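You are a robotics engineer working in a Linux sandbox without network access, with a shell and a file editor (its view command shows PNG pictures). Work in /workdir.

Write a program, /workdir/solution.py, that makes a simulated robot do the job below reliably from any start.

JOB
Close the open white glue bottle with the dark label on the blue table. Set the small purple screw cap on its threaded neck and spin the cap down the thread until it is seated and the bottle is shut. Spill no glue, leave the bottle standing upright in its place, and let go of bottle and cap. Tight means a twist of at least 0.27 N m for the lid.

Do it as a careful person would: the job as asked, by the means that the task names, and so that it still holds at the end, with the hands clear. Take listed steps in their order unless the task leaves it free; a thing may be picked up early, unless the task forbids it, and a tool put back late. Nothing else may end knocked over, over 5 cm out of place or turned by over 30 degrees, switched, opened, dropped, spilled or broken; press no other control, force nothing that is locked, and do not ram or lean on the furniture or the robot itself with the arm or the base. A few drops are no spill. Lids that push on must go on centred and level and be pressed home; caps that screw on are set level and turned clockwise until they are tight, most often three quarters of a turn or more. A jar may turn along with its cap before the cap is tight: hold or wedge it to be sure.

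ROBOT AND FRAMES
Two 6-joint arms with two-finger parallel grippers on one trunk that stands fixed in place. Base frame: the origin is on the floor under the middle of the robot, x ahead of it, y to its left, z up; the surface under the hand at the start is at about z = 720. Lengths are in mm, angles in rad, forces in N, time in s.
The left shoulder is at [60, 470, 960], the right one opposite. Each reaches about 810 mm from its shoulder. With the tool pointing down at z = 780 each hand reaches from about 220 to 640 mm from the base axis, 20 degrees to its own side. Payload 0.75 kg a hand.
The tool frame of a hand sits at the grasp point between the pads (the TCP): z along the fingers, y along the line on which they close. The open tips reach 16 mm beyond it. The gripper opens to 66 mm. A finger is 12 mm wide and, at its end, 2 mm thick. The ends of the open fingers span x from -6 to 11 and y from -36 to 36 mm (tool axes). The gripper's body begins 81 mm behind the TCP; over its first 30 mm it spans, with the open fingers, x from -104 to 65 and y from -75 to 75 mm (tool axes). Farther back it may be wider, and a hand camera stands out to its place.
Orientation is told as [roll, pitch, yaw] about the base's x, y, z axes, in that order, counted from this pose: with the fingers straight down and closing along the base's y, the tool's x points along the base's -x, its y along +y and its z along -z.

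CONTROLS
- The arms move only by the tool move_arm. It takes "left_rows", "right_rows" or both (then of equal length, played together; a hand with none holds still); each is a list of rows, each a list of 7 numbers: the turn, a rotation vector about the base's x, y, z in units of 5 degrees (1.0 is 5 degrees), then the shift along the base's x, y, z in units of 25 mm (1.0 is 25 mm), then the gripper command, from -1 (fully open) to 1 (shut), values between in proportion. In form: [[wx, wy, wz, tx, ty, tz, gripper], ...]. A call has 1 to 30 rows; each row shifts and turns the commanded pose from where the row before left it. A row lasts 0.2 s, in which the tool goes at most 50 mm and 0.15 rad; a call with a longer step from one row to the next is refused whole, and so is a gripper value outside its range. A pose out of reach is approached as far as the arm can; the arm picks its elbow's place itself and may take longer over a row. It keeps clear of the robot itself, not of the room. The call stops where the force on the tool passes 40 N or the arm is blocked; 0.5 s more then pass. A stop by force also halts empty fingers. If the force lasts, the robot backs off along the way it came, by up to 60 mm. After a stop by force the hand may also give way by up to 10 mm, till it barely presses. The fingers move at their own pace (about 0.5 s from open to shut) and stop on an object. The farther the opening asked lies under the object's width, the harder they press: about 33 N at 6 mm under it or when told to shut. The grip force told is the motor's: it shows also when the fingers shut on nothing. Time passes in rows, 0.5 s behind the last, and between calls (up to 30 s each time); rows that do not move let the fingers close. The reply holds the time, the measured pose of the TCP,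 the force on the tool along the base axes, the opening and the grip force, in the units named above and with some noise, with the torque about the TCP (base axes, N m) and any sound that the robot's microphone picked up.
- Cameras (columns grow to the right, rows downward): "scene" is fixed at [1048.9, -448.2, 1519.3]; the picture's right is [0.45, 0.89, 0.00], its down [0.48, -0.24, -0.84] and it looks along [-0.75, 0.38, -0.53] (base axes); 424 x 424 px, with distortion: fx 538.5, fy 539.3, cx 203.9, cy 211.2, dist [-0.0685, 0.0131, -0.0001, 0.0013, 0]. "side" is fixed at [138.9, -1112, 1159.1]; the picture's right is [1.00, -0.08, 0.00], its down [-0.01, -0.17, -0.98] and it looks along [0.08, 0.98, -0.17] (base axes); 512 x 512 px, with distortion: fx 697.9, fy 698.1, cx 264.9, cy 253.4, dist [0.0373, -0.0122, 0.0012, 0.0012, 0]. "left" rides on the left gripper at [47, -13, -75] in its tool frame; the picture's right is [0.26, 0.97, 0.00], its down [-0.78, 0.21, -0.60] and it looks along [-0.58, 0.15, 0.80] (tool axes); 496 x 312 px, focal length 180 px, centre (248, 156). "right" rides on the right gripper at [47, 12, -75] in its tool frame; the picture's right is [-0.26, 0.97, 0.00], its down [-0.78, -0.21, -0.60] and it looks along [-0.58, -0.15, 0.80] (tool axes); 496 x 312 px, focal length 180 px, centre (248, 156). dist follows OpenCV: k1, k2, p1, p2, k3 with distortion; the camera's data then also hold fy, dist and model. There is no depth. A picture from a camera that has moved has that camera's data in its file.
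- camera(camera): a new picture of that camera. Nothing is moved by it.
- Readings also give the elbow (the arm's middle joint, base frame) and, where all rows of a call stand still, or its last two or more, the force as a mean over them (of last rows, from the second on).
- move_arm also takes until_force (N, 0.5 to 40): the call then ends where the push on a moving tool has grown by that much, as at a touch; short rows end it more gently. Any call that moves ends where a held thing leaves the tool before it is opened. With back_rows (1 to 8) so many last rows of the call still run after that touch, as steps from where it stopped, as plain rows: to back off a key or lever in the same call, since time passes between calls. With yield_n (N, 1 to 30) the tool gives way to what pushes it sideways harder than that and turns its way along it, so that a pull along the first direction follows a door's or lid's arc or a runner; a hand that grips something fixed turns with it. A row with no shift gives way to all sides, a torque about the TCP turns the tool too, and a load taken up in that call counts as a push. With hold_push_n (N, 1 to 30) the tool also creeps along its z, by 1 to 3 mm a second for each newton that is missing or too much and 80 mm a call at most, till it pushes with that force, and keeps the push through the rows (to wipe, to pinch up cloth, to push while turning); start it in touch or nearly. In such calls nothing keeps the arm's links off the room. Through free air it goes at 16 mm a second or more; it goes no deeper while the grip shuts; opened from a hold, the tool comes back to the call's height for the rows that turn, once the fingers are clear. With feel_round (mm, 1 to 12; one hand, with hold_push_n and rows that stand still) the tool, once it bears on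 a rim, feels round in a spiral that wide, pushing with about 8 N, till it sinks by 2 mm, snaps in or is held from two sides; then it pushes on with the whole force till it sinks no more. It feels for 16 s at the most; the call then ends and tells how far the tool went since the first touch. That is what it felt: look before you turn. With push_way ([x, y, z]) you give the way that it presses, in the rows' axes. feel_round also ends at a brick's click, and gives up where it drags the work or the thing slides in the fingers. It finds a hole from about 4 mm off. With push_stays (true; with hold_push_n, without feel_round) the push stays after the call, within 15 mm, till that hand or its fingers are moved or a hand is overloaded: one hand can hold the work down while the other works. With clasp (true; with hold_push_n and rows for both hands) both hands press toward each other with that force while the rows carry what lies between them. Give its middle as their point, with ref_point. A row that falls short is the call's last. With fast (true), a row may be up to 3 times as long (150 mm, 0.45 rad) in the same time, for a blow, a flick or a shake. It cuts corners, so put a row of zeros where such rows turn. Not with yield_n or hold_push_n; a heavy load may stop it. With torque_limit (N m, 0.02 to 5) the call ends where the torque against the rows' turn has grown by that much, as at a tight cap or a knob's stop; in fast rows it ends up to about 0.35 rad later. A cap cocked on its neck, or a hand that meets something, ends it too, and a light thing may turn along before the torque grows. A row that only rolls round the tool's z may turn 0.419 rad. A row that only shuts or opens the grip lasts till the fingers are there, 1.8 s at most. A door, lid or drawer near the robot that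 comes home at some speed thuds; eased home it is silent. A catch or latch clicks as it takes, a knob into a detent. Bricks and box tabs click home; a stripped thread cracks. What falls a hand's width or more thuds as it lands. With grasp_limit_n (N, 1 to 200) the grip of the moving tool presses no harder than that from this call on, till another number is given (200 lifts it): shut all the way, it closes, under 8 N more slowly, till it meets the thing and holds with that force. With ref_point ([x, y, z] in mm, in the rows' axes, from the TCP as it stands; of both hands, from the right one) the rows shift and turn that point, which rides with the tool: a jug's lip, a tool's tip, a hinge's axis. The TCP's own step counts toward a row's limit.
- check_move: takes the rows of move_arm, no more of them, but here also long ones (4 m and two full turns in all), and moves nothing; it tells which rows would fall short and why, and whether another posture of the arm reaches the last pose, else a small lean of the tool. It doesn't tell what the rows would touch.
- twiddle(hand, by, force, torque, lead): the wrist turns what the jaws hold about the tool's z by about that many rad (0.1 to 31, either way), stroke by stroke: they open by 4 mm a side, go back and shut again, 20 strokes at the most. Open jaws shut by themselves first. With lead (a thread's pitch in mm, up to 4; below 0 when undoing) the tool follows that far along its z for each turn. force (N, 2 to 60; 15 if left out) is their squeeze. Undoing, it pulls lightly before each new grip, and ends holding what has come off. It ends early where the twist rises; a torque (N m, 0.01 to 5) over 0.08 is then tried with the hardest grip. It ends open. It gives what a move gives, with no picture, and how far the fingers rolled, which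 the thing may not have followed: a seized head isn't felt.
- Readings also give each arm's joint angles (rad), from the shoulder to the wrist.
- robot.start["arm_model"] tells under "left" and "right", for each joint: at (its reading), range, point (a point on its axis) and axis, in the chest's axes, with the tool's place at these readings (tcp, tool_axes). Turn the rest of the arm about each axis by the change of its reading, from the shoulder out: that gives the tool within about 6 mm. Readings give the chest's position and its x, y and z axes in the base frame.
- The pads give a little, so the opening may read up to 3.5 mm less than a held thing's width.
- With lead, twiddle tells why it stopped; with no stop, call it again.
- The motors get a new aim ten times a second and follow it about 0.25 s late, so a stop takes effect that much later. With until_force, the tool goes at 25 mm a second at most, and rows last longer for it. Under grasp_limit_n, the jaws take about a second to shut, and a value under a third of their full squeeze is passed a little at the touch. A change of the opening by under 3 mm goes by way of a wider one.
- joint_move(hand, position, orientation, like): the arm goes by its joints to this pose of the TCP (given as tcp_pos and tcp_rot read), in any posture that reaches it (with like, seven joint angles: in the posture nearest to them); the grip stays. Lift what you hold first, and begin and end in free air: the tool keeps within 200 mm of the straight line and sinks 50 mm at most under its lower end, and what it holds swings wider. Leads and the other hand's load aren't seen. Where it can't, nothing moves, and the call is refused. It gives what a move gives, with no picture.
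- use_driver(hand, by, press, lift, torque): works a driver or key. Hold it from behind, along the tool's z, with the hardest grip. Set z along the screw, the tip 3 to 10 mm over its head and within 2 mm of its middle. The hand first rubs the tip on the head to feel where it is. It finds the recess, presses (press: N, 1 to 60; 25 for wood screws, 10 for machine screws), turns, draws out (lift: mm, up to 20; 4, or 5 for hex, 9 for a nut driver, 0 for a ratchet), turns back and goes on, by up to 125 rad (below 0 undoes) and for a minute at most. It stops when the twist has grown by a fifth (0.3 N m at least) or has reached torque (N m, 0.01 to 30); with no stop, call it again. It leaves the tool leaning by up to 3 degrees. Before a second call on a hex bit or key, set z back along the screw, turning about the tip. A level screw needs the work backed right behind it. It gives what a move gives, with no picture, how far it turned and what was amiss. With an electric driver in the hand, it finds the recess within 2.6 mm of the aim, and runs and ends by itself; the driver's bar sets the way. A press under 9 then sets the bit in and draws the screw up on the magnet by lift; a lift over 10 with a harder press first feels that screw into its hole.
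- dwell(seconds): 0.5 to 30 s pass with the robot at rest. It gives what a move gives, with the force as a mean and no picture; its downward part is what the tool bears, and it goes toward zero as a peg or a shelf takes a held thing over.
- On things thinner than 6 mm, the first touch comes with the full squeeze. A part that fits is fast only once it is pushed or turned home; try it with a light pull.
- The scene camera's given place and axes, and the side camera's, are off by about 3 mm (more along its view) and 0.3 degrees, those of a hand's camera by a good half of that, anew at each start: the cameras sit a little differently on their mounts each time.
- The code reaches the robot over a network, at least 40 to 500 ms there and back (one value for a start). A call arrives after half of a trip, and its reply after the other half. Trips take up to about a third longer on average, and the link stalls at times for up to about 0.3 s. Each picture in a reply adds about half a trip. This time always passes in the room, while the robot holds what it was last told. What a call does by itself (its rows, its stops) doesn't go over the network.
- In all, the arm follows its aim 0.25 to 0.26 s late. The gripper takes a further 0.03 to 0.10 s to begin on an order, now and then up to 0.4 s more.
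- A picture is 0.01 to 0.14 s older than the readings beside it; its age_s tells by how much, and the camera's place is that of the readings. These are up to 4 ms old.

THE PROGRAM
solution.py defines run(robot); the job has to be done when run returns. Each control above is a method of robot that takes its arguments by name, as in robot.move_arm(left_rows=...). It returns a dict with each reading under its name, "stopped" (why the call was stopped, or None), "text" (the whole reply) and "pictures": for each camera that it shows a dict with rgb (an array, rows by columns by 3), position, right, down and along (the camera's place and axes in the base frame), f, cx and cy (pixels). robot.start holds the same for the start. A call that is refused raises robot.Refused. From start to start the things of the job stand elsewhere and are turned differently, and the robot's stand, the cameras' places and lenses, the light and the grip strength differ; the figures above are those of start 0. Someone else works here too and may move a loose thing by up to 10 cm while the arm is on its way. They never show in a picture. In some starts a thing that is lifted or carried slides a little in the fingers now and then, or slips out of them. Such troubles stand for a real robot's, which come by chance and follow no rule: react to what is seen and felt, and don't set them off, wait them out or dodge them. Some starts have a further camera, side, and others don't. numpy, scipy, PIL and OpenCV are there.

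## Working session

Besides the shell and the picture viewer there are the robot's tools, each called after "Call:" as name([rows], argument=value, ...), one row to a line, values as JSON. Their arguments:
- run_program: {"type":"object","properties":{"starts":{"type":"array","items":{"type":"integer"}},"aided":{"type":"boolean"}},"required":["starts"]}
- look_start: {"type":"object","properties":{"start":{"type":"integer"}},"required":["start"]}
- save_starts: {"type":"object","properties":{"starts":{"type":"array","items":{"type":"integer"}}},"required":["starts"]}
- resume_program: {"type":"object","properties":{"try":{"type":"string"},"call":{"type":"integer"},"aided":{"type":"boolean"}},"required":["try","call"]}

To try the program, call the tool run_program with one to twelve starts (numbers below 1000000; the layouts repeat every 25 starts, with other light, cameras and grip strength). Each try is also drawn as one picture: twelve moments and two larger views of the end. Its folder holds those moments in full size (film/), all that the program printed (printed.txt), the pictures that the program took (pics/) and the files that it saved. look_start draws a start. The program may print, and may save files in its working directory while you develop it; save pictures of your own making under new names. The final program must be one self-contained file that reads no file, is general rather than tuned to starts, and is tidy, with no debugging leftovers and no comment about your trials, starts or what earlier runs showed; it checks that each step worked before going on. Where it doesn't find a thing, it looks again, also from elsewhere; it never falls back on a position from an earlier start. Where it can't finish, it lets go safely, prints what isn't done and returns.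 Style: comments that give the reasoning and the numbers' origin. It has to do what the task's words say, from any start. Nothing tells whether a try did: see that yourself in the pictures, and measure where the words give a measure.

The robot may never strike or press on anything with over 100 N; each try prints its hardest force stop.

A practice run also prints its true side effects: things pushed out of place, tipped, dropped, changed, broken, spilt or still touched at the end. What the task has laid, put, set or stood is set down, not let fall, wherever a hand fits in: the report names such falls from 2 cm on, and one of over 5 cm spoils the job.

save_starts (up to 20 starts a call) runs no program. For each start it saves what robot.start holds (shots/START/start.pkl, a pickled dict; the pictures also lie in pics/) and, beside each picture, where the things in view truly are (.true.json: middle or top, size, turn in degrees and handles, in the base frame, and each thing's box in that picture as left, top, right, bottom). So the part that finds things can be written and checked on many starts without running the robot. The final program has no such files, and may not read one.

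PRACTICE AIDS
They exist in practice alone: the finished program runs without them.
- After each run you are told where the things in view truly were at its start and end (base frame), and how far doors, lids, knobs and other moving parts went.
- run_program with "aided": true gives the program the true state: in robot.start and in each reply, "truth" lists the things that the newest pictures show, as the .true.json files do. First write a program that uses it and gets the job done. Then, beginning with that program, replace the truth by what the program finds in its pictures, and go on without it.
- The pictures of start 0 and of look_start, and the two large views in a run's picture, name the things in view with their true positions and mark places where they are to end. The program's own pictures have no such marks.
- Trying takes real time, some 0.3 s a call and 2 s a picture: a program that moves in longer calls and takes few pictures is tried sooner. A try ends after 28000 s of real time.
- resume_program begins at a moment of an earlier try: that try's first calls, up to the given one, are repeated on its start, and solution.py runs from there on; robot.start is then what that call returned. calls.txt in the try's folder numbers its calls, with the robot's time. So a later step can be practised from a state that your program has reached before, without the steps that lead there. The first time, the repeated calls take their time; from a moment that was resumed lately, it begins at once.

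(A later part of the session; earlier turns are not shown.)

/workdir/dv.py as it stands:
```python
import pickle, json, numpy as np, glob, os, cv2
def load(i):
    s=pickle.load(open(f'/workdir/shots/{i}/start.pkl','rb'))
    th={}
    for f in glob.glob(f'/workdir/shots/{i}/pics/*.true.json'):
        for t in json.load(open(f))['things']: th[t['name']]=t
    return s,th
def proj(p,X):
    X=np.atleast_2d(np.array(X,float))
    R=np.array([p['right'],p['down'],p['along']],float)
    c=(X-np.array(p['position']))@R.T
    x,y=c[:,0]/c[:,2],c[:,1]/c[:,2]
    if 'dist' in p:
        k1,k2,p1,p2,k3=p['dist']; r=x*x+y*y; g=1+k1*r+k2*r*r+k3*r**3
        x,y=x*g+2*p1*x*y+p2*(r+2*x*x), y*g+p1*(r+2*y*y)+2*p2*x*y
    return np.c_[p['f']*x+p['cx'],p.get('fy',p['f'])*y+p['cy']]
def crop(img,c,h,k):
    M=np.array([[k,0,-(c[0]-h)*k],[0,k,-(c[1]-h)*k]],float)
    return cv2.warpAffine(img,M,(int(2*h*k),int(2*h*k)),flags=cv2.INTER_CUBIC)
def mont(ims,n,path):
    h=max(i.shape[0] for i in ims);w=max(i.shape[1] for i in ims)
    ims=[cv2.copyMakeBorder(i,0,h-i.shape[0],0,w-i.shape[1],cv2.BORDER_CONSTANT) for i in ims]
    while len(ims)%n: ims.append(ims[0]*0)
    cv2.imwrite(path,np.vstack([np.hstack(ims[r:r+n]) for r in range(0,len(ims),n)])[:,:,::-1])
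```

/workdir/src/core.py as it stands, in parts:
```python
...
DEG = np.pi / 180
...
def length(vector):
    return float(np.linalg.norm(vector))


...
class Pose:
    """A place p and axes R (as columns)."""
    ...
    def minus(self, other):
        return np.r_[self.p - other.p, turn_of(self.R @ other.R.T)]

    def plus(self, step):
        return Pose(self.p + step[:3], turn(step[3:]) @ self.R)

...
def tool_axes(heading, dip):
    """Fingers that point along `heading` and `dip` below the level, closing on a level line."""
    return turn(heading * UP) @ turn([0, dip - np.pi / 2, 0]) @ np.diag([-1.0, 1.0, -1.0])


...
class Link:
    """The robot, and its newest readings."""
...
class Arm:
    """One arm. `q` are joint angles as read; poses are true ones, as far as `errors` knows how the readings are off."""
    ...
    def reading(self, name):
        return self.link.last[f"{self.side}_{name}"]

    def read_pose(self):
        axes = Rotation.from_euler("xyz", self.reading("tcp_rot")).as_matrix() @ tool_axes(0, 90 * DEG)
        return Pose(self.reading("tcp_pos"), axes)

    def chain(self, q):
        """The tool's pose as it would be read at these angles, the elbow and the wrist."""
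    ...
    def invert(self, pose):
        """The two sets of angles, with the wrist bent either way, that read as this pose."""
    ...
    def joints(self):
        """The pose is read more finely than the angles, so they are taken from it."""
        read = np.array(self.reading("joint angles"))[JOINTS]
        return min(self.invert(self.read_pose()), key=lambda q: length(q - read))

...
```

```bash
cd /workdir && cat src/p5.py
```

```text
# ---------------------------------------------------------------- the job

# Where each hand looks from at first (x, y to its own side, z, heading inward, dip): high over all that
# stands on the table, and turned and tipped enough to tell the joints' errors from the camera's.
SURVEY = [(300, 260, 1070, 0, 90), (420, 250, 1040, 120, 90), (470, 120, 1070, 35, 62),
          (320, 110, 1030, -20, 90), (300, 240, 1060, 50, 80)]
PARK = (300, 240, 1060)
PITCH = 4.0             # mm for each turn of the thread
LEAST_TURN = 3.6        # rad; the thread takes three quarters of a turn, and a cap that binds much sooner is cocked
TIGHT = 0.38            # N m: the 0.27 asked for, and room for the reading's noise and friction


class Job:
    def __init__(self, robot):
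        self.link = Link(robot)
        self.arms = {side: Arm(self.link, side) for side in ("left", "right")}
        self.holder, self.turner = self.arms.values()
        self.fixed = {}             # the fixed cameras' true poses
        self.plan = None
        self.bottle = self.cap = None
        self.home = None            # where the bottle belongs
        self.taken_from = None      # where the holding hand took it
        self.on_neck = self.tight = False

    # ------------------------------------------------------------ looking

    def high_pose(self, arm, x, y, z, heading, dip):
        side = np.sign(arm.shoulder[1])
        return Pose([x, side * y, z], tool_axes(-side * heading * DEG, dip * DEG))

    def fixed_views(self):
        views = [self.link.view(name) for name in self.link.start["pictures"] if name not in self.arms]
        for view in views:
            view.pose = self.fixed.get(view.name, view.told)
        return views

    def sweep(self, arms, stations=SURVEY):
        views = []
        for arm in arms:
            for station in stations:
                self.travel(arm, arm.postures(self.high_pose(arm, *station))[0])
                views.append(arm.look())
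        return self.fixed_views() + views

    def survey(self):
        """Learns the arms' errors from the table's pattern, and finds the bottle, the cap and what is in the way."""
        for arm in self.arms.values():
            arm.go(self.high_pose(arm, *SURVEY[0]))
        views = self.sweep(self.arms.values())
        known = [view for view in views if view.name not in self.arms]
        for view in known:
            view.flatten()
        for view in 2 * views:
            if view not in known and align_roughly(view, *mosaic(known)):
                known.append(view)
        for reach, scatter in ((8, 5), (4, 2), (3, 1)):
            counts = calibrate(known, self.arms, reach, scatter)
        note("calibrated", len(known), counts, *[np.r_[a.errors[:6] / DEG, a.errors[6:12]] for a in self.arms.values()])
        for view in views:
            if view.name in self.arms:
                view.pose = self.arms[view.name].camera_at(view.q)
            else:
                self.fixed[view.name] = view.pose
        self.bottle, self.cap = find_bottle(views), find_cap(views)
        if not (self.bottle and self.cap):
            raise GiveUp("the bottle or the cap is nowhere to be seen")
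        self.home = self.bottle = upright(self.bottle.p, self.bottle.yaw)
        note("found", bottle=self.bottle, cap=self.cap)
        self.plan = Planner(self.holder, self.turner, Room(views, self.bottle, self.cap))

    def watch(self, arm, target):
        """Parks a free hand on its own side so that its camera, which looks out 25 degrees over the tips, sees a place."""
        way = target - self.high_pose(arm, *PARK, 0, 90).p
        dip = np.clip(np.arctan2(75 - way[2], length(way[:2]) + 47) + 22 * DEG, 55 * DEG, 90 * DEG)
        pose = Pose(target - way, tool_axes(np.arctan2(way[1], way[0]), dip))
        if arm.miss(pose) > 15:
            self.travel(arm, arm.postures(pose)[0])

    def views_from(self, *arms):
        return self.fixed_views() + [arm.look() for arm in arms]

    def other(self, arm):
        return self.turner if arm is self.holder else self.holder

    def bottle_stayed(self, *arms):
        """Looks whether the bottle still stands where it was seen, and refines that."""
        pose, _ = confirm_bottle(self.views_from(*arms), self.bottle, np.r_[4, 4, STANDING[2:5], 3 * DEG])
        note("stayed?", bottle=pose)
        if not pose or length((pose.p - self.bottle.p)[:2]) > 6 or abs(wrap(pose.yaw - self.bottle.yaw)) > 8 * DEG:
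            return False
        self.bottle = upright(pose.p, pose.yaw)
        return True

    def seek_bottle(self):
        """Finds the bottle anew, with both hands free."""
        for arm in self.arms.values():
            self.watch(arm, self.bottle.p)
        pose = find_bottle(self.views_from(*self.arms.values())) or find_bottle(self.sweep(self.arms.values()))
        note("sought", bottle=pose)
        if not pose:
            raise GiveUp("no standing bottle is to be seen")
        self.bottle = upright(pose.p, self.bottle.yaw + wrap(pose.yaw - self.bottle.yaw, np.pi))

    def seek_cap(self):
        self.watch(self.turner, self.cap.p * [1, 1, 0] + TABLE_Z * UP)
        cap = find_cap(self.views_from(self.turner)) or find_cap(self.sweep([self.turner]))
        note("sought", cap=cap)
        if not cap:
            raise GiveUp("the cap is nowhere to be seen")
        self.cap = cap

    # ------------------------------------------------------------ moving about

    def travel(self, arm, goal):
        """Goes from one high posture to another."""
        for _ in range(3):
            try:
                if not arm.swing(goal):
                    return
            except self.link.robot.Refused as why:
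                note("refused", why)
                start = arm.joints()
                if not arm.follow(np.linspace(start, goal, int(np.abs(goal - start).max() / 0.08) + 2)[1:]):
                    return
        raise GiveUp(f"the {arm.side} arm is held up on its way")

    def pinch(self, arm, width, force=200):
        """Shuts gently first, so that the thing is centred and not knocked, then firmly."""
        arm.grip(0, 7)
        arm.grip(0, force)
        return arm.holds(width)

    # ------------------------------------------------------------ the bottle

    def carry(self, arm, goal, width):
        """Carries the held bottle to a standing pose and sets it down. Tells whether it stayed in the fingers."""
        route = self.plan.route(arm, arm.joints(), self.bottle, goal, None if self.on_neck else self.cap)
        if not route:
            raise GiveUp("there is no free way for the bottle")
        *way, end = route[0]
        grasp = self.bottle.inverse() @ arm.pose()
        arm.go(way[0], step=4)
        note("lifted", arm=arm)
        if arm.holds(width):
            arm.go(*way[1:], step=9)
        note("carried", arm=arm)
        if arm.holds(width):
            arm.go(end, step=3)
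            arm.settle(end, 1.5, 2)
        pose = arm.pose() @ grasp.inverse()
        self.bottle = upright(pose.p, pose.yaw)
        note("set down", arm=arm, bottle=self.bottle)
        return arm.holds(width)

    def move_by_top(self, goal):
        """Takes the bottle by its neck, or its tight cap, and stands it as `goal`. Tells whether it was touched."""
        way = self.plan.neck_move(self.bottle, goal, None if self.on_neck else self.cap)
        if not way:
            raise GiveUp("neither hand can turn the bottle where it stands")
        arm, hand, above = way
        self.watch(self.other(arm), self.bottle.p)
        self.travel(arm, above)
        arm.grip(OPEN)
        arm.go(hand.shifted(-45 * hand.z))
        touched = False
        if self.bottle_stayed(*self.arms.values()):
            hand = Pose(self.bottle.p + NECK_GRIP_HEIGHT * UP, hand.R)
            arm.go(hand, step=10)
            arm.settle(hand)
            note("at top", arm=arm)
            touched = self.bottle_stayed(*self.arms.values())
            width = CAP_WIDTH if self.on_neck else NECK_WIDTH
            if touched and self.pinch(arm, width):
                note("pinched", arm=arm)
                self.carry(arm, goal, width)
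            self.let_go(arm)
            arm.go(arm.pose().shifted(-45 * arm.pose().z), step=12)
        arm.go(arm.raised(arm.pose(), TRAVEL_Z - 30))
        self.seek_bottle()
        return touched

    def let_go(self, arm, opening=OPEN):
        """Opens a little first, so that a leaning bottle is still guided while it rights itself."""
        if arm.opening == 0:
            arm.grip(min(arm.reading("gripper_width") + 6, OPEN))
        arm.grip(opening)

    def leave_bottle(self):
        arm = self.holder
        self.let_go(arm)
        hand = arm.pose()
        arm.go(hand.shifted(max(TABLE_Z + 200 - hand.p[2], 0) * UP), arm.raised(hand, TRAVEL_Z), step=14)

    def take_bottle(self):
        """Ends with the bottle standing in the level left hand."""
        arm = self.holder
        for _ in range(7):
            ways = (way for way in self.plan.holds(self.bottle, self.cap)
                    if self.on_neck or self.plan.work_spot(self.bottle, way[0], self.cap))
            q, above = next(ways, (None, None))
            before = self.bottle
            if q is None:
                goal = self.plan.handy_stand(self.bottle, self.cap)
                if not goal:
                    raise GiveUp("the bottle stands where no hand can hold it")
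                note("turn by top", bottle=goal)
                if self.move_by_top(goal):
                    continue
            else:
                note("hold", q / DEG)
                grasp = self.bottle.inverse() @ arm.pose_at(q)
                self.watch(self.turner, self.bottle.p)
                self.travel(arm, above)
                for height in (125, 0, None):
                    if not self.bottle_stayed(self.turner):
                        break
                    hand = (self.bottle @ grasp).shifted((height or 0) * UP)
                    if height is not None:
                        arm.go(hand, step=15)
                        note("down", arm.miss(hand), arm=arm)
                    elif arm.settle(hand) < 5 and self.pinch(arm, BOTTLE_THICKNESS):
                        note("held", arm.miss(hand), arm=arm)
                        return
                self.leave_bottle()
                self.seek_bottle()
            if length(self.bottle.p - before.p) > 6:
                self.home = self.bottle     # someone else has given it a new place
        raise GiveUp("the bottle could not be taken")

    def bring_to_work(self):
        """Ends with the bottle standing, held, where the right hand can fetch the cap and turn it."""
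        arm = self.holder
        for _ in range(5):
            if not arm.holds(BOTTLE_THICKNESS):
                self.take_bottle()
                self.taken_from = self.taken_from or self.bottle
            spot = self.plan.work_spot(self.bottle, arm.joints(), self.cap)
            if not spot:
                raise GiveUp("there is no place where both hands can work")
            note("work spot", bottle=spot[0])
            if not spot[1]:
                return
            if self.carry(arm, spot[0], BOTTLE_THICKNESS):
                # Let it stand by itself for a moment: then it is upright, and its neck at a known height.
                arm.grip(BOTTLE_THICKNESS + 6)
                note("eased", arm=arm)
                if self.pinch(arm, BOTTLE_THICKNESS):
                    note("regripped", arm=arm)
                    return
            self.leave_bottle()
            self.seek_bottle()
        raise GiveUp("the bottle keeps slipping")

    def put_back(self):
        if length(self.bottle.p - self.taken_from.p) > 8:
            self.carry(self.holder, self.taken_from, BOTTLE_THICKNESS)
        self.leave_bottle()
        self.seek_bottle()
        for _ in range(3):
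            if length(self.bottle.p - self.home.p) < 12 and abs(wrap(self.bottle.yaw - self.home.yaw)) < 12 * DEG:
                return
            self.move_by_top(self.home)

    # ------------------------------------------------------------ the cap

    def fetch_cap(self):
        """Ends with the cap lifted in the right hand. Gives its pose in the hand, or None if that failed."""
        arm = self.turner
        avoid = [placed(BOTTLE_BALLS, self.bottle),
                 self.holder.balls(self.holder.joints(), BOTTLE_THICKNESS) + [0, 0, 0, 8]]
        hand, above = next(self.plan.cap_grasps(self.cap, avoid), (None, None))
        if not hand:
            raise GiveUp("the cap lies where the hand can't get at it")
        self.travel(arm, above)
        arm.grip(CAP_OPENING)
        held = None
        for height in (CAP_HOVER, 0, None):
            cap, _ = confirm_cap([arm.look()], self.cap)
            note("cap look", cap=cap)
            if not cap or length(cap.p - self.cap.p) > 8:
                break
            self.cap = upright(cap.p, 0, CAP_HALF)
            hand = Pose(self.cap.p + CAP_GRIP_HEIGHT * UP, hand.R)
            if height is not None:
                arm.go(hand.shifted(height * UP), step=20 if height else 10)
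            elif arm.settle(hand) < 3 and self.pinch(arm, CAP_WIDTH):
                cap, _ = confirm_cap([arm.look()], self.cap, reaches=(4, 2, 1.5))
                held = cap and arm.pose().inverse() @ upright(cap.p, 0, CAP_HALF)
                note("cap gripped", held and held.p, cap=cap, arm=arm)
        if not held:
            arm.grip(CAP_OPENING)
        if arm.pose().p[2] < hand.p[2] + CAP_HOVER - 10:
            arm.go(hand.shifted(CAP_HOVER * UP), step=12)
        arm.go(arm.pose_at(above), step=18)
        return held if arm.holds(CAP_WIDTH) else None

    def see_neck(self, view):
        """The place of the bottle's foot, as its mouth and outline show it to the hand above."""
        pose, _ = confirm_bottle([view], self.bottle, np.array([6, 6, 0.3, 0.7 * DEG, 0.7 * DEG, 4 * DEG]))
        note("body", bottle=pose)
        mouth, shares = fit_shape([view], [(MOUTH, mouth_edge)], pose or self.bottle,
                                  np.array([3, 3, 0.1, 1e-4, 1e-4, 1e-4]), (4, 2.5, 1.5) if pose else (8, 5, 3, 1.5))
        note("mouth", shares, bottle=mouth)
        return mouth if shares[0] > 0.5 else pose

    def set_cap_on(self, held):
        """Lowers the held cap over the neck till it rests on the thread. Tells whether it does."""
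        arm = self.turner
        yaw = (arm.pose() @ held).yaw

        def hand_for(place, height):
            return upright(place, yaw, height) @ held.inverse()

        def height():
            return (arm.pose() @ held).p[2] - TABLE_Z

        on_rim = NECK_TOP + CAP_HALF
        for _ in range(4):
            arm.go(hand_for(self.bottle.p, OVER_NECK_Z - CAP_GRIP_HEIGHT - TABLE_Z), step=18)
            if not arm.holds(CAP_WIDTH):
                return False
            view = arm.look()
            cap, _ = confirm_cap([view], arm.pose() @ held, np.array([2, 2, 1, 1 * DEG, 1 * DEG, 1 * DEG]))
            note("in hand", cap and (arm.pose().inverse() @ cap).minus(held), cap=arm.pose() @ held)
            neck = self.see_neck(view)
            if not neck:
                continue
            top = neck @ (NECK_TOP * UP)
            self.bottle = upright(neck @ (HOLD_HEIGHT * UP), neck.yaw)
            arm.go(hand_for(top, on_rim + 12), step=10)
            arm.go(hand_for(top, on_rim + 7), step=5)
            arm.go(hand_for(top, on_rim + 3), step=5)
            note("above", (arm.pose() @ held).p - top, arm=arm)
            arm.go(hand_for(top, on_rim - 6), step=3)
            note("enter", (arm.pose() @ held).p - top, arm=arm)
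            if height() > on_rim - 3:
                arm.play([arm.row()] * 4, hold_push_n=4, feel_round=6)
            else:
                arm.go(hand_for(top, CAP_ON_THREAD - 1), step=4)
            note("on", height(), arm=arm)
            if height() < CAP_ON_THREAD + 8:
                return True
            arm.go(arm.pose().shifted(25 * UP), step=8)
        return False

    def twist(self, count=1):
        """The torque against clockwise turning."""
        readings = [self.turner.reading("torque")[2]]
        for _ in range(count - 1):
            self.link.call("dwell", seconds=0.5)
            readings.append(self.turner.reading("torque")[2])
        return np.mean(readings)

    def screw(self):
        arm = self.turner
        turned = 0.0
        for _ in range(4):
            arm.grip(CAP_WIDTH + 18)
            self.cap = upright(self.bottle.p, 0, CAP_ON_THREAD - PITCH * turned / (2 * np.pi))
            outward = np.arctan2(*(self.cap.p - arm.shoulder)[1::-1])
            hand = Pose(self.cap.p + 4 * UP, tool_axes(outward + 2.75, 90 * DEG))
            start, wound = arm.joints(), arm.postures(hand)[0]
            level = np.r_[wound[:5], start[5]]
            arm.follow(arm.line([arm.pose_at(level)], 12) + list(np.linspace(level, wound, 20)))
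            cap, _ = confirm_cap([arm.look()], self.cap, reaches=(5, 3, 1.5))
            note("wound", cap=cap, arm=arm)
            if not cap:
                raise GiveUp("the cap is not on the neck")
            hand = Pose([*cap.p[:2], hand.p[2]], hand.R)
            arm.settle(hand, 0.7)
            if not self.pinch(arm, CAP_WIDTH, 26):
                continue
            note("gripped", arm=arm)
            q, stroke = arm.joints(), 0.0
            hand, lead = arm.pose(), arm.aim - q
            while q[5] < 2.75:
                stroke += 0.4 if turned + stroke < 3.9 else 0.12
                q = arm.solve(hand.turned(-stroke * UP).shifted(-PITCH * stroke / (2 * np.pi) * UP), q)
                arm.command(np.linspace(arm.aim, q + lead, 4)[1:])
                note("turn %.2f" % stroke, arm=arm)
                if self.twist() > 0.25:
                    twist = self.twist(4)
                    note("twist", twist)
                    if twist > TIGHT:
                        self.tight = True
                        break
            turned += stroke
            if self.tight:
                break
        arm.grip(CAP_WIDTH + 18)
        note("released", arm=arm)
        arm.go(arm.pose().shifted(45 * UP), arm.raised(arm.pose(), TRAVEL_Z), step=15)
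        self.watch(arm, self.bottle.p)

    def do(self):
        self.survey()
        for _ in range(6):
            self.bring_to_work()
            held = self.fetch_cap()
            if held and self.set_cap_on(held):
                break
            self.seek_cap()
        else:
            raise GiveUp("the cap could not be set on the neck")
        self.on_neck = True
        self.screw()
        self.put_back()
```

```bash
cd /workdir && ls runs && cat last.sh shw.py && ./last.sh 190 | head -120
```

```text
003_start0
004_start1
004_start10
004_start22
005_start10
006_start22
007_start22
008_start22
009_start22
010_start22
011_start10
#!/bin/bash
n=$(ls /workdir/runs | tail -1 | cut -d_ -f1)
for d in /workdir/runs/${n}_*; do echo "== $d"; cat $d/out.txt | cut -c1-${1:-260}; done
import sys,pickle,cv2,glob
from dv import mont
run=sys.argv[1]; L=pickle.load(open(glob.glob(f'runs/{run}*/log.pkl')[0],'rb'))
idx=[i for i,l in enumerate(L) if l[0]=='camera']
if len(sys.argv)<3: print([(i,L[i][1]['camera']) for i in idx]); sys.exit()
n=int(sys.argv[2]); k=float(sys.argv[3])
ims=[]
for a in sys.argv[4:]:
    i=int(a); i=idx[i] if i<0 else i
    im=list(L[i][2]['pictures'].values())[0]['rgb']; s=k*312/im.shape[0]
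    ims.append(cv2.resize(im,None,fx=s,fy=s,interpolation=cv2.INTER_CUBIC if s>=1 else cv2.INTER_AREA))
mont(ims,n,'pics/a.png')
== /workdir/runs/011_start10
#24 25s calibrated 12 [577.1 238.  355.2 398.1 105.6 370.5 337.6 539.7 552.1 299.1 470.5 414.2] [-0.5 -0.4  0.1  1.7 -0.5  3.9 -0.   1.  -0.2  0.5  1.9 -0.3] [-0.5 -0.3  0.2  2.  -1.   2.3 -
#24 26s found bottle [569.1  71.8 806.5] y-41 t0.0 ERR [1.1 0.8 0.5] y-0 tt0 cap [462.  -69.2 735.7] y-13 t0.0 ERR [2.  0.8 0.7] tt0
#24 27s hold [ 37.3  56.1  88.2  -7.7 -45.7  -0.4]
#29 33s stayed? bottle [569.1  71.6 806.8] y-41 t0.0 ERR [1.1 0.6 0.8] y0 tt0
#30 down 19.08 | [573.8  68.8 915. ] z [ 42.8 -36.8] F -12 9 6 Tz 0.01 w 66.1 0.0 <460 -70 735 y-180 t0> <568 71 806 y-41 t0>
#33 36s stayed? bottle [569.1  71.6 806.8] y-41 t0.0 ERR [1.1 0.6 0.8] y0 tt0
#34 down 5.85 | [572.6  68.8 804.2] z [ 43.  -36.9] F -11 11 10 Tz -0.09 w 66.1 0.0 <460 -70 735 y-180 t0> <568 71 806 y-41 t0>
#37 39s stayed? bottle [569.2  71.5 806.8] y-41 t0.0 ERR [1.2 0.5 0.8] y0 tt0
#43 held 1.85 | [574.7  67.2 807.3] z [ 43.1 -36.8] F 8 -6 -4 Tz -0.05 w 39.2 29.7 <460 -70 735 y-180 t0> <569 72 807 y-40 t0>
#43 44s work spot bottle [320.  -40.  806.5] y-63 t0.0 ERR [-249.  -112.    -0.5] y-23 tt0
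#44 lifted | [572.8  68.3 807.4] z [ 43.  -36.7] F 13 -11 -11 Tz 0.08 w 39.2 29.3 <460 -70 735 y-180 t0> <567 73 807 y-40 t1>
#46 carried | [328.  -44.1 820.3] z [ 26.  -50.4] F 8 -11 -18 Tz -0.09 w 39.2 29.2 <460 -70 735 y-180 t0> <324 -38 819 y-62 t0>
#49 set down bottle [320.8 -40.4 806.5] y-63 t0.0 ERR [ 0.8 -1.4 -1.5] y-0 tt0 | [324.3 -46.1 809.2] z [ 25.8 -50.5] F -2 8 8 Tz -0.09 w 39.2 29.2 <460 -70 735 y-180 t0> <320 -39 808 y-63 t0
#50 eased | [324.5 -46.4 809.8] z [ 25.9 -50.5] F -2 8 8 Tz -0.11 w 47.9 0.1 <460 -70 735 y-180 t0> <321 -40 806 y-62 t0>
#52 regripped | [323.5 -47.7 809.6] z [ 25.6 -50.6] F -1 5 8 Tz -0.05 w 39.2 29.0 <460 -70 735 y-180 t0> <320 -41 807 y-63 t1>
#55 62s cap look cap [462.4 -69.1 735.7] y-7 t0.0 ERR [2.4 0.9 0.7] tt0
#57 64s cap look cap [463.3 -69.6 735. ] y-2 t0.0 ERR [ 3.3  0.4 -0. ] tt0
#59 66s cap look cap [463.1 -69.9 735. ] y-7 t0.0 ERR [ 3.1  0.1 -0. ] tt0
#66 cap gripped [ 0.  -0.9  9. ] cap [465.  -67.3 735.2] y-24 t0.0 ERR [ 5.   0.7 -2.8] tt0 | [464.3 -66.7 744. ] z [0.3 0.5] F -8 -8 -4 Tz 0.03 w 28.3 28.9 <460 -68 738 y180 t0> <320 -42 80
#70 81s in hand [ 0.6  0.2 -1.1 -0.   0.   0. ] cap [323.2 -40.9 946.4] y0 t0.6 ERR [ 4.2  1.1 -3.6] tt1
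#70 81s body bottle [322.6 -41.3 806.5] y-63 t0.4 ERR [ 2.6  0.7 -0.5] y0 tt0
#70 81s mouth [0.6] bottle [322.1 -41.1 806.5] y-63 t0.4 ERR [ 2.1  0.9 -0.5] y0 tt0
#73 above [-1.3  0.9 19.2] | [319.9 -40.2 921.2] z [0.3 0.6] F 1 4 7 Tz -0.03 w 28.3 29.1 <317 -42 916 y170 t0> <320 -42 807 y-63 t0>
#74 enter [ 0.7  0.2 11.5] | [321.9 -41.  913.5] z [0.4 0.8] F 1 3 11 Tz -0.01 w 28.3 28.7 <319 -43 908 y170 t1> <320 -42 807 y-63 t0>
#75 on 163.36 | [322.  -41.9 892.3] z [0.4 0.8] F 3 4 6 Tz -0.02 w 28.3 28.7 <318 -44 887 y170 t1> <320 -42 807 y-63 t1>
#79 wound cap [321.4 -41.7 884.4] y0 t0.0 ERR [ 2.4  1.3 -0.6] tt1 | [321.3 -42.2 886.7] z [-1.9 -2.9] F -10 -18 -1 Tz -0.01 w 48.3 0.0 <319 -43 885 y-176 t1> <320 -42 807 y-63 t1>
#85 gripped | [324.1 -39.8 893.8] z [0.2 0.8] F 1 -0 1 Tz -0.01 w 28.0 23.2 <320 -42 885 y-175 t0> <320 -42 807 y-63 t0>
#86 turn 0.40 | [324.6 -40.3 894.3] z [1.3 0.2] F 3 3 0 Tz 0.02 w 28.0 23.5 <320 -41 886 y162 t1> <321 -42 807 y-63 t0>
#87 turn 0.80 | [324.9 -41.  894.9] z [ 1.8 -0.3] F -3 -6 -1 Tz 0.07 w 28.0 23.3 <320 -41 886 y139 t2> <321 -42 807 y-63 t0>
#88 turn 1.20 | [324.7 -41.2 900.6] z [ 2.2 -1.1] F -8 -17 -6 Tz 0.06 w 28.0 23.5 <321 -40 892 y117 t2> <321 -42 807 y-63 t0>
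#89 turn 1.60 | [324.5 -41.4 905.7] z [ 2.2 -1.8] F -8 -18 -2 Tz 0.12 w 28.0 23.8 <321 -40 897 y94 t2> <321 -42 807 y-63 t0>
#90 turn 2.00 | [324.5 -41.  907.3] z [ 1.6 -2.6] F -12 -24 -4 Tz 0.15 w 28.0 23.5 <322 -39 899 y71 t3> <321 -41 807 y-63 t1>
#91 turn 2.40 | [324.2 -40.3 906.7] z [ 0.8 -3.2] F -13 -24 -4 Tz 0.07 w 28.0 22.7 <323 -39 898 y48 t3> <322 -41 807 y-63 t1>
#92 turn 2.80 | [323.9 -39.7 906.8] z [-0.5 -3.3] F -12 -22 -2 Tz 0.1 w 28.0 23.1 <323 -39 898 y25 t3> <322 -41 807 y-63 t1>
#93 turn 3.20 | [323.5 -39.1 906.7] z [-1.5 -2.7] F -8 -13 0 Tz 0.1 w 28.0 24.0 <324 -39 898 y2 t3> <322 -41 807 y-63 t1>
#94 turn 3.60 | [323.2 -38.1 906.8] z [-2.5 -2.2] F -7 -11 2 Tz 0.01 w 28.0 23.3 <323 -39 898 y-21 t3> <322 -41 807 y-63 t1>
#95 turn 4.00 | [324.1 -36.7 905.1] z [-2.9 -1.3] F 5 8 6 Tz 0.05 w 28.0 23.2 <324 -38 897 y-44 t3> <323 -41 807 y-63 t1>
#96 turn 4.12 | [324.2 -36.9 902.3] z [-3. -1.] F 5 6 2 Tz 0.08 w 28.0 23.4 <324 -39 894 y-50 t3> <322 -41 807 y-63 t1>
#97 turn 4.24 | [323.6 -37.2 900.8] z [-3.2 -0.8] F 2 4 1 Tz 0.06 w 28.0 23.1 <323 -39 892 y-58 t3> <322 -41 807 y-63 t1>
#98 turn 4.36 | [323.2 -36.9 898.8] z [-3.4 -0.5] F 1 3 -1 Tz 0.07 w 28.0 23.0 <323 -39 890 y-64 t3> <322 -41 807 y-63 t1>
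#99 turn 4.48 | [323.7 -37.1 897.4] z [-3.5 -0.3] F 8 13 2 Tz 0.03 w 28.0 23.3 <323 -40 889 y-71 t3> <322 -41 807 y-63 t1>
#100 turn 4.60 | [323.8 -37.5 893.5] z [-3.3 -0.1] F 8 16 -0 Tz 0.07 w 28.3 23.6 <323 -40 885 y-77 t1> <322 -41 807 y-63 t1>
#101 turn 4.72 | [323.4 -37.7 893.3] z [-3.4 -0.1] F 11 18 0 Tz 0.03 w 28.3 23.0 <322 -41 885 y-84 t1> <321 -41 807 y-63 t0>
#102 turn 4.84 | [323.  -37.5 893.4] z [-3.3  0.2] F 10 15 -1 Tz 0.01 w 28.3 23.4 <321 -41 885 y-92 t1> <321 -41 807 y-63 t0>
#103 turn 4.96 | [323.2 -37.7 893.3] z [-3.1  0.5] F 8 12 -2 Tz 0.04 w 28.3 23.5 <321 -41 885 y-98 t1> <321 -41 807 y-63 t1>
#104 turn 5.08 | [323.4 -37.6 893.3] z [-2.9  0.7] F 13 20 1 Tz 0.11 w 28.3 23.5 <321 -41 885 y-105 t1> <321 -42 807 y-63 t1>
#105 turn 5.20 | [323.5 -37.9 893.2] z [-2.7  1. ] F 9 13 -4 Tz 0.06 w 28.3 23.0 <321 -41 884 y-112 t1> <321 -42 807 y-63 t1>
#106 turn 5.32 | [323.7 -38.  893.3] z [-2.4  1.1] F 12 19 2 Tz 0.06 w 28.3 23.7 <321 -41 884 y-119 t1> <320 -42 807 y-63 t1>
#107 turn 5.44 | [323.9 -38.1 893.3] z [-2.2  1.3] F 3 6 -6 Tz 0.09 w 28.3 23.7 <321 -41 884 y-126 t1> <320 -42 807 y-63 t1>
#108 turn 5.56 | [324.2 -38.2 893.2] z [-1.9  1.4] F 12 17 2 Tz 0.07 w 28.3 23.6 <321 -41 884 y-133 t1> <320 -42 807 y-63 t1>
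#112 wound cap [320.5 -41.5 881. ] y2 t0.0 ERR [ 0.5  0.5 -3. ] tt0 | [320.8 -41.2 886.6] z [0.2 0.1] F 6 12 -4 Tz -0.02 w 48.3 0.0 <320 -42 884 y-133 t0> <320 -42 807 y-63 t0>
#117 gripped | [320.6 -42.7 883.5] z [-0.2 -0.1] F 5 6 8 Tz 0.05 w 28.7 22.8 <320 -42 884 y-132 t0> <320 -42 807 y-63 t0>
#118 turn 0.12 | [320.4 -42.5 883.5] z [-0.2 -0.2] F -5 -10 3 Tz 0.05 w 28.7 22.4 <320 -42 884 y-139 t0> <320 -42 807 y-63 t0>
#119 turn 0.24 | [320.2 -42.3 883.4] z [-0.2 -0.1] F -1 -3 3 Tz 0.02 w 28.7 22.4 <320 -42 884 y-146 t0> <320 -42 807 y-63 t0>
#120 turn 0.36 | [320.1 -42.1 883.4] z [-0.1 -0.1] F -1 -2 4 Tz 0.03 w 28.7 22.2 <320 -42 884 y-152 t0> <320 -42 807 y-63 t0>
#121 turn 0.48 | [319.9 -41.7 883.3] z [ 0.3 -0.3] F 1 0 6 Tz 0.05 w 28.7 21.9 <320 -42 884 y-159 t0> <320 -42 807 y-63 t0>
#122 turn 0.60 | [319.8 -41.5 883.1] z [ 0.3 -0.4] F -8 -17 -1 Tz 0.07 w 28.7 22.1 <320 -42 884 y-166 t0> <320 -42 807 y-63 t0>
#123 turn 0.72 | [319.7 -41.3 883.1] z [ 0.3 -0.4] F -2 -6 2 Tz 0.06 w 28.7 22.0 <319 -42 884 y-173 t0> <320 -42 807 y-63 t0>
#124 turn 0.84 | [319.4 -41.2 883. ] z [ 0.4 -0.6] F -0 -1 4 Tz 0.03 w 28.7 22.2 <319 -42 884 y-180 t0> <320 -42 807 y-63 t0>
#125 turn 0.96 | [319.1 -41.  883. ] z [ 0.5 -0.8] F -2 -4 1 Tz 0.1 w 28.7 22.4 <319 -42 884 y173 t0> <319 -42 807 y-64 t0>
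#126 turn 1.08 | [318.2 -41.3 883. ] z [ 0.4 -1.1] F -7 -11 -1 Tz 0.05 w 28.7 22.5 <318 -42 884 y167 t0> <318 -43 807 y-64 t0>
#127 turn 1.20 | [318.5 -41.  882.9] z [ 0.4 -1.3] F -10 -16 -1 Tz 0.08 w 28.7 22.3 <318 -42 883 y160 t1> <318 -43 807 y-64 t0>
#128 turn 1.32 | [318.2 -41.  882.9] z [ 0.4 -1.4] F -8 -13 0 Tz 0.07 w 28.7 22.5 <318 -43 883 y153 t0> <318 -43 807 y-64 t0>
#129 turn 1.44 | [318.  -41.  882.8] z [ 0.4 -1.6] F -8 -12 -0 Tz 0.09 w 28.7 22.0 <317 -43 883 y146 t0> <318 -43 807 y-64 t0>
#130 turn 1.56 | [318.2 -40.8 882.7] z [ 0.4 -1.7] F -2 -2 3 Tz 0.09 w 28.7 22.2 <317 -43 883 y139 t0> <317 -43 807 y-64 t0>
#131 turn 1.68 | [318.1 -40.8 882.6] z [ 0.5 -1.9] F -10 -15 1 Tz 0.06 w 28.7 22.3 <317 -43 883 y132 t0> <317 -43 807 y-64 t0>
#132 turn 1.80 | [317.9 -41.  882.5] z [ 0.4 -2. ] F -8 -14 -1 Tz 0.06 w 28.7 21.8 <317 -43 883 y125 t0> <317 -44 807 y-64 t0>
#133 turn 1.92 | [318.  -40.9 882.4] z [ 0.1 -2.4] F -9 -16 -0 Tz 0.14 w 28.7 21.8 <316 -44 883 y119 t0> <317 -44 807 y-64 t0>
#134 turn 2.04 | [318.  -40.7 882.4] z [ 0.2 -2.3] F -3 -2 2 Tz 0.12 w 28.7 22.6 <316 -44 883 y112 t0> <317 -44 807 y-64 t0>
#135 turn 2.16 | [318.2 -40.7 882.3] z [-0.1 -2.5] F -10 -16 0 Tz 0.08 w 28.7 21.8 <316 -44 883 y105 t0> <317 -44 807 y-64 t0>
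#136 turn 2.28 | [318.3 -40.8 882.3] z [-0.3 -2.6] F -8 -13 -1 Tz 0.11 w 28.7 22.4 <316 -44 883 y98 t1> <316 -44 807 y-64 t0>
#137 turn 2.40 | [318.4 -40.9 882.2] z [-0.3 -2.5] F -2 -5 3 Tz 0.13 w 28.7 22.1 <316 -44 883 y91 t1> <316 -44 807 y-64 t1>
#138 turn 2.52 | [318.2 -41.2 882.2] z [-0.6 -2.8] F -9 -16 0 Tz 0.07 w 28.7 21.8 <315 -44 883 y84 t1> <316 -44 807 y-64 t1>
#139 turn 2.64 | [318.3 -41.2 882.1] z [-0.8 -2.7] F -2 -5 2 Tz 0.07 w 28.7 22.5 <315 -44 883 y77 t1> <316 -44 807 y-64 t1>
#140 turn 2.76 | [318.7 -41.3 882. ] z [-0.9 -2.7] F -3 -5 3 Tz 0.08 w 28.7 22.0 <315 -44 883 y70 t1> <316 -44 807 y-64 t1>
#141 turn 2.88 | [318.8 -41.4 881.9] z [-1.1 -2.6] F -8 -13 0 Tz 0.11 w 28.7 22.8 <315 -44 883 y63 t1> <316 -44 807 y-64 t1>
#142 turn 3.00 | [318.9 -41.4 881.9] z [-1.2 -2.6] F -3 -5 2 Tz 0.1 w 28.7 22.4 <315 -44 882 y56 t1> <316 -44 807 y-64 t1>
#143 turn 3.12 | [318.9 -41.5 881.8] z [-1.5 -2.6] F -1 -2 3 Tz 0.11 w 28.7 22.3 <314 -44 882 y50 t1> <316 -44 807 y-64 t1>
#144 turn 3.24 | [319.  -41.5 881.8] z [-1.6 -2.6] F -7 -14 -0 Tz 0.11 w 28.7 21.9 <314 -43 882 y43 t1> <316 -44 807 y-64 t1>
#145 turn 3.36 | [319.2 -41.4 881.8] z [-1.7 -2.6] F -5 -11 0 Tz 0.1 w 28.7 22.0 <314 -43 882 y36 t2> <316 -44 807 y-64 t1>
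#146 turn 3.48 | [319.3 -41.4 881.9] z [-1.9 -2.4] F -2 -4 0 Tz 0.09 w 28.7 22.3 <314 -43 882 y29 t2> <316 -44 807 y-64 t1>
#147 turn 3.60 | [319.5 -41.4 881.9] z [-2.  -2.4] F -6 -11 -1 Tz 0.16 w 28.7 22.1 <315 -43 882 y22 t2> <316 -44 807 y-64 t2>
#148 turn 3.72 | [319.6 -41.3 881.8] z [-1.9 -2.3] F -3 -8 0 Tz 0.31 w 28.7 22.4 <315 -42 882 y16 t2> <316 -44 807 y-64 t2>
#151 217s twist 0.29
#152 turn 3.84 | [319.8 -41.6 881.7] z [-2.1 -2.2] F 11 16 9 Tz 0.39 w 28.7 22.7 <315 -42 882 y10 t2> <316 -44 807 y-64 t2>
#155 222s twist 0.40
#156 released | [320.3 -41.9 881.7] z [-1.9 -2.2] F -2 -4 -1 Tz 0.0 w 47.6 0.0 <315 -42 882 y10 t2> <317 -44 807 y-64 t2>
#159 lifted | [321.  -48.4 812.8] z [ 25.5 -50.6] F 5 -12 -19 Tz -0.07 w 39.2 29.0 <317 -41 885 y11 t1> <317 -41 810 y-64 t1>
#161 carried | [567.9  60.  817.9] z [ 42.  -38.2] F -13 11 6 Tz -0.15 w 38.8 27.8 <557 69 889 y32 t3> <560 66 814 y-43 t3>
#164 set down bottle [569.4  70.3 806.5] y-41 t0.0 ERR [ 5.4  2.3 -1.5] y1 tt3 | [571.6  61.5 811.3] z [ 42.3 -37.9] F 12 -10 -1 Tz -0.08 w 38.8 28.2 <561 71 883 y32 t3> <564 68 808 y-42 t3>
#173 249s sought bottle [568.5  65.4 807.1] y-41 t0.0 ERR [1.5 0.4 1.1] y1 tt0
```

```bash
cd /workdir && cat > an8.py <<'EOF'
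import sys,pickle,glob
sys.path.insert(0,'src')
import numpy as np
from core import *
np.set_printoptions(precision=1,suppress=True,linewidth=200)
run=sys.argv[1]
L=pickle.load(open(glob.glob(f'runs/{run}*/log.pkl')[0],'rb'))
class R: start=L[0][2]
link=Link(R)
for side in ('left','right'):
    link.last=R.start
    arm=Arm(link,side)
    cmd=arm.read_pose(); seg=0; D=[]
    for i,(n,k,r) in enumerate(L):
        if 't' not in r: continue
        link.last=r
        q=arm.joints(); kind=''
        if n=='move_arm' and side+'_rows' in k:
            for row in k[side+'_rows']:
                cmd=cmd.plus(np.r_[np.array(row[3:6])*25,np.array(row[:3])*5*DEG])
            if r['stopped'] or 'hold_push_n' in k or any('reach' in a for a in r):
                cmd=arm.read_pose(); seg+=1; kind='reset'
        elif n=='joint_move' and k['hand']==side:
            cmd=Pose(k['position'],Rotation.from_euler('xyz',k['orientation']).as_matrix()@tool_axes(0,90*DEG)); seg+=1; kind='swing'
        elif i>0: continue
        P=arm.chain(q)[0]
        J=np.array([arm.chain(q+1e-5*e)[0].minus(P)/1e-5 for e in np.eye(6)])
        tau=-J@np.r_[np.array(arm.reading('contact_force'))/1000,arm.reading('torque')]
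        c=min(arm.invert(cmd),key=lambda a:length(a-q))
        D.append((i,seg,c-q,tau,kind,q))
    print(side)
    for i,seg,d,tau,kind,q in D:
        if i<86 or i>150: print(i,seg,'%6s'%kind,' '.join('%6.1f'%x for x in d*1000),'|',' '.join('%6.2f'%x for x in tau))
EOF
python3 an8.py 011; python3 - <<'EOF'
import pickle
L=pickle.load(open('/workdir/runs/011_start10/log.pkl','rb'))
for i in (3,75): print(L[i][0],L[i][2]['text'][:900])
EOF
```

```text
left
0 0           0.0    0.0    0.0    0.0    0.0    0.0 |  -0.13  -0.00  -0.12  -0.07  -0.05  -0.02
1 0           3.2  -21.9   13.4   -1.5    3.8    3.7 |   0.56   0.11   5.07   0.39   3.72   0.04
3 1  swing   -0.5   -1.4    3.1   -1.3   -3.3   -0.6 |   0.15   1.15   1.33   0.07   0.16  -0.01
5 2  swing   -4.6   -0.7  -15.9    1.4   -2.5   -8.0 |  -0.28  -1.73  -5.83  -0.31  -3.73  -0.07
7 3  swing    4.1   -4.4  -13.4   -2.3   -9.8    2.0 |   0.83  -2.74  -6.84   0.10  -4.64   0.01
9 4  swing    2.8  -13.9    6.7    2.5   -1.4    4.9 |   0.08   1.69   2.73   0.14   1.57   0.02
11 5  swing   -2.2  -30.4    3.7    3.0   -4.6   -7.9 |  -0.17   0.53   5.19  -0.04   2.86  -0.02
26 6  swing   -2.8   -2.4  -15.2   -1.0  -16.0    6.4 |  -0.74   2.24  -2.46   0.11  -0.35  -0.06
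30 6          -1.6   -4.0  -14.8    0.9  -10.2    1.3 |  -0.45   3.01  -1.34   0.19   0.26   0.06
34 6           2.0   -3.2  -15.1   -3.2   -8.9   -0.8 |   0.89   3.45  -1.19  -0.02   0.97   0.08
38 6           1.9  -40.8  -18.4   -2.8    0.7    2.0 |   0.58  -4.37  -3.44  -0.06  -0.96  -0.04
39 6           0.9  -41.2  -16.9    2.7   -1.4    7.4 |  -0.12  -3.96  -3.49   0.13  -0.95  -0.00
40 6           0.6  -43.0  -14.2    9.4   -4.9   -4.7 |  -1.04  -4.59  -3.64   0.26  -1.62  -0.07
41 6           0.4  -42.9    3.0    0.7   -0.4   -3.7 |   0.20  -4.98   0.26  -0.16  -1.47  -0.08
42 6          -0.7  -40.4   -3.0   -1.2   -2.8   -0.5 |  -0.45  -1.50   0.98   0.01  -0.27  -0.02
43 6          -0.7  -40.2   -3.7   -1.2   -2.4   -0.4 |   0.31  -0.63   1.64  -0.12  -0.02  -0.01
44 6          -1.5  -56.8    1.1   -3.0   -0.3    2.2 |  -0.16  -3.84   1.23  -0.12  -1.07  -0.06
45 6           4.6  -55.4    3.8   -1.2  -13.3   -2.8 |   0.64  -8.39  -1.84  -0.14  -3.19   0.00
46 6           5.7  -54.9    4.7    1.7   -7.5   -1.3 |   1.37  -8.47  -1.64  -0.34  -3.10   0.04
47 6           6.6  -11.8   -8.8    6.8  -10.7    3.3 |   0.21   1.89  -1.56   0.06   0.55   0.09
48 6           7.9  -10.0   -8.9    7.9  -11.4   -2.8 |   0.83   2.88  -1.55  -0.14   1.26   0.05
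49 6           8.6   -8.7   -8.7    8.2   -9.6   -9.1 |   0.77   2.86  -0.55  -0.15   0.85   0.02
50 6           7.6   -9.2   -7.6    4.5   -6.9   -3.5 |   0.99   3.05  -0.28  -0.21   0.90   0.01
51 6           5.8  -10.0   -4.7    6.9   -9.9   -2.3 |  -0.20   1.11  -1.50   0.05   0.85   0.03
52 6           6.3  -11.2   -4.1    8.7   -7.6   -3.8 |   0.46   3.31   0.46  -0.09   0.90   0.02
159 6           0.8  -57.3    3.1    4.5   -2.2   -4.4 |  -0.61  -8.58  -1.68   0.22  -2.86   0.03
160 6          -0.3  -15.4   -8.6    1.4   -3.5    0.3 |  -0.31   2.34  -1.88   0.19   1.29  -0.01
161 6           2.1  -15.9   -8.9    9.0   -6.1   -1.4 |  -0.35   1.95  -2.02   0.29   1.04   0.05
162 6           0.5  -13.9   -8.5    8.4  -12.8   -0.6 |  -1.11   3.10  -1.43   0.37   0.90   0.04
163 6          -0.1  -15.4   -4.6    6.4   -3.3   -8.0 |  -1.30   3.15  -1.32   0.24   1.52  -0.15
164 6          -1.0  -16.1   13.7    8.6   -2.7  -14.1 |   0.07   1.24   3.42  -0.13  -0.16  -0.01
165 6           1.9  -16.0    9.0   11.6   -4.0   -8.0 |  -0.30   1.53   2.07  -0.10   0.44  -0.05
166 6           2.9  -16.4    6.6    3.3   -1.3   -6.0 |   0.42   1.61   1.92  -0.07   0.51   0.06
167 6           4.3  -53.3   -8.4   16.5    0.3  -15.9 |   0.32  -6.59  -5.16   0.22  -1.84   0.07
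168 7  swing    0.5  -30.5    3.7    6.5    3.1   -3.2 |  -0.15   0.43   4.76   0.35   3.26   0.06
right
0 0           0.0    0.0    0.0    0.0    0.0    0.0 |   0.00  -0.43  -0.45  -0.01  -0.13  -0.03
2 0          -1.1  -18.3   16.3   -5.6   -3.1   -3.8 |  -0.17   0.31   4.73  -0.09   3.37  -0.06
13 1  swing    1.2    5.4   -2.1   -3.0   -0.7   -2.8 |  -0.33   1.72   1.64  -0.24  -0.43  -0.01
15 2  swing   -0.4    0.3  -16.2   -0.5   -3.1   -3.8 |  -0.41  -1.69  -5.44  -0.13  -3.55  -0.05
17 3  swing    3.1   -4.5  -13.1   -1.1   -7.1    6.0 |   0.40  -2.11  -6.25  -0.06  -4.46   0.01
19 4  swing    2.7  -14.6    2.3    3.1    1.7    4.7 |   0.28   1.12   1.87   0.22   1.16  -0.00
21 5  swing   -3.9  -29.5    0.9    2.3   -4.9   -8.3 |  -0.50   0.39   4.66  -0.28   2.55  -0.01
25 6  swing   -4.6  -29.3    4.5    5.4   -9.3   -6.9 |  -0.05   0.30   4.56  -0.03   2.51  -0.01
53 7  swing    3.5   -3.8  -16.6   -2.9    4.7    1.3 |   0.39  -3.29  -6.92  -0.04  -4.95   0.09
54 7           2.6  -10.9   -3.5   -1.8   -5.2    0.7 |   0.11  -3.25  -6.87  -0.03  -4.98   0.02
56 7           1.2   -5.5  -14.1    0.7   -6.7    1.6 |   0.43  -2.40  -6.65  -0.00  -5.57   0.01
58 7          -1.6   -3.2  -13.9   -0.4   -3.3   -0.5 |  -0.06  -1.18  -4.22   0.05  -3.75   0.04
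60 7           4.2  -41.0  -15.8   -0.7    5.3   -3.4 |   0.48  -4.86  -4.10  -0.05  -1.47  -0.04
61 7           3.4  -43.5  -12.3    2.8    4.4   -0.5 |   0.22   0.95   6.39   0.23   5.55  -0.01
62 7           2.7  -44.6    0.2   -0.9    3.0    6.5 |   0.56   0.30   4.04   0.16   4.01   0.01
63 7           1.8  -44.9  -18.0    2.1    4.9    3.1 |  -1.02  -1.15   1.77  -0.19   2.05   0.04
64 7           1.4  -42.8  -13.4    1.8    3.3    2.9 |  -0.13  -1.81  -2.76   0.01  -1.62   0.02
65 7           1.1  -42.2   -7.2    1.7   -3.6    2.9 |   0.03  -4.03  -4.03   0.01  -1.78   0.02
67 7          -3.0  -47.4  -25.7   -0.5   14.2   -3.6 |  -0.13  -4.58  -1.85  -0.20   0.70  -0.04
68 7          -2.7  -49.1  -16.1    0.6    3.3    4.0 |  -0.40  -4.56  -2.81  -0.16  -0.10  -0.02
69 7           5.6  -43.9    1.0   -3.6   -7.4    6.6 |   0.14   1.24   6.54   0.12   4.76  -0.01
71 7          -2.9   -4.4    3.1    5.6   -6.5   -4.3 |  -0.09   3.37   2.79   0.11   0.38  -0.05
72 7          -5.1   -5.6    0.5    6.1   -2.3   -8.1 |  -0.29   1.91   0.75   0.04  -0.55   0.00
73 7          -7.1   -5.7    5.3    5.4   -7.2  -10.5 |  -0.40   3.05   2.50   0.03   0.33  -0.02
74 7          -4.8   -2.0    6.4    4.4   -6.2   -8.8 |  -0.45   5.04   3.54  -0.06   0.22   0.00
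75 7           2.6   -0.7    0.9    2.8    1.6   -4.7 |   0.31   3.07   2.97   0.15   0.74  -0.01
76 7           2.5   -4.7   -1.2    2.7    1.7   -1.8 |   0.21   2.22   1.28   0.04   0.09  -0.05
77 7           2.1   -7.6   -8.6   -5.3    0.2   -0.2 |  -0.24  -0.95  -4.25  -0.12  -2.91  -0.03
78 7           2.9  -10.9   -3.1   -3.5   -8.7   -3.0 |   0.35  -1.47  -5.65  -0.08  -3.75  -0.01
80 7           1.4  -50.2    5.3   -1.6   -8.6    3.3 |   0.11   0.93   6.24   0.08   4.37   0.02
81 7          -2.7  -50.8    8.9    1.5  -12.7    2.1 |  -0.40   0.25   5.47   0.03   4.14   0.04
82 7          -2.4  -49.1    4.6    0.5   -9.3   -0.5 |   0.03   0.69   6.24  -0.01   4.45  -0.04
83 7          -2.0  -45.7  -11.4    1.1   -6.0   -3.6 |   0.04  -3.99  -2.50  -0.01  -0.29  -0.03
84 7           1.9  -44.3   -1.6    1.3  -10.8   -1.5 |   0.06   0.09  -0.04   0.10   0.04   0.03
85 7           1.8  -42.9   -2.6    1.0   -8.9   -1.6 |   0.39   0.46   0.35   0.13   0.17  -0.01
152 7          -1.2   -5.4   -0.2    6.3   -5.2   27.4 |  -0.09   5.85   7.75   0.27   3.38   0.40
156 7          -1.4   -3.8   -3.0    9.8   -1.8   27.1 |   0.20  -0.51  -1.35  -0.03  -0.77   0.00
157 7          -0.7    1.3  -10.7   -0.1    1.6    0.2 |   0.17  -3.15  -7.01  -0.07  -5.28  -0.00
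158 8  swing   -5.0  -37.3    8.8    4.0  -12.1   -4.5 |  -0.19   0.44   4.65  -0.22   2.50  -0.04
169 9  swing    0.9  -27.4    2.6    0.3   -8.8    3.1 |   0.28   0.38   4.63   0.05   2.52   0.02
joint_move t: 4.9
left_tcp_pos: [299.8, 259.6, 1070.5]
left_tcp_rot: [0.0, 0.002, 0.0]
left_contact_force: [0.9, -0.2, 3.9]
left_torque: [-0.01, 0.01, 0.01]
left_gripper_width: 66.1
left_finger_force: 0.1
left_joint angles: [0.719, -0.133, 0.0, 1.688, 0.002, 1.59, 0.717]
left_elbow: [75.0, 457.1, 1264.9]
right_tcp_pos: [299.0, -259.2, 1072.6]
right_tcp_rot: [0.007, 0.005, -0.002]
right_contact_force: [9.3, 10.2, 3.9]
right_torque: [0.21, -0.36, -0.06]
right_gripper_width: 66.1
right_finger_force: 0.0
right_joint angles: [0.717, -0.134, 0.0, 1.682, 0.009, 1.595, 0.719]
right_elbow: [74.0, -458.0, 1265.0]
chest position: [0.0, -0.0, 959.9]
chest axes: [[1.0, 0.0, 0.0], [0.0, 1.0, 0.0], [0.0, 0.0, 1.0]]
move_arm t: 110.2
left_tcp_pos: [313.5, -53.8, 805.0]
left_tcp_rot: [0.538, -1.396, -1.682]
left_contact_force: [-0.6, 1.1, 1.7]
left_torque: [0.08, -0.04, 0.07]
left_gripper_width: 39.2
left_finger_force: 28.8
left_joint angles: [1.11, 0.86, 0.0, 1.876, -0.031, -1.014, -0.079]
left_elbow: [178.1, 231.0, 1110.8]
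right_tcp_pos: [322.9, -44.6, 891.6]
right_tcp_rot: [-0.032, -0.004, 0.845]
right_contact_force: [3.4, 4.4, 6.1]
right_torque: [-0.3, 0.2, -0.02]
right_gripper_width: 28.3
right_finger_force: 28.7
right_joint angles: [1.03, 0.578, 0.0, 1.29, -0.033, 1.278, 0.194]
right_elbow: [169.9, -287.0, 1178.9]
right joints allow a turn about the tool's z of: [2.793, -3.142]
chest position: [0.0, -0.0, 959.9]
chest axes: [[1.0, 0.0, 0.0], [0.0, 1.0, 0.0], [0.0, 0.0, 1.0]]
```

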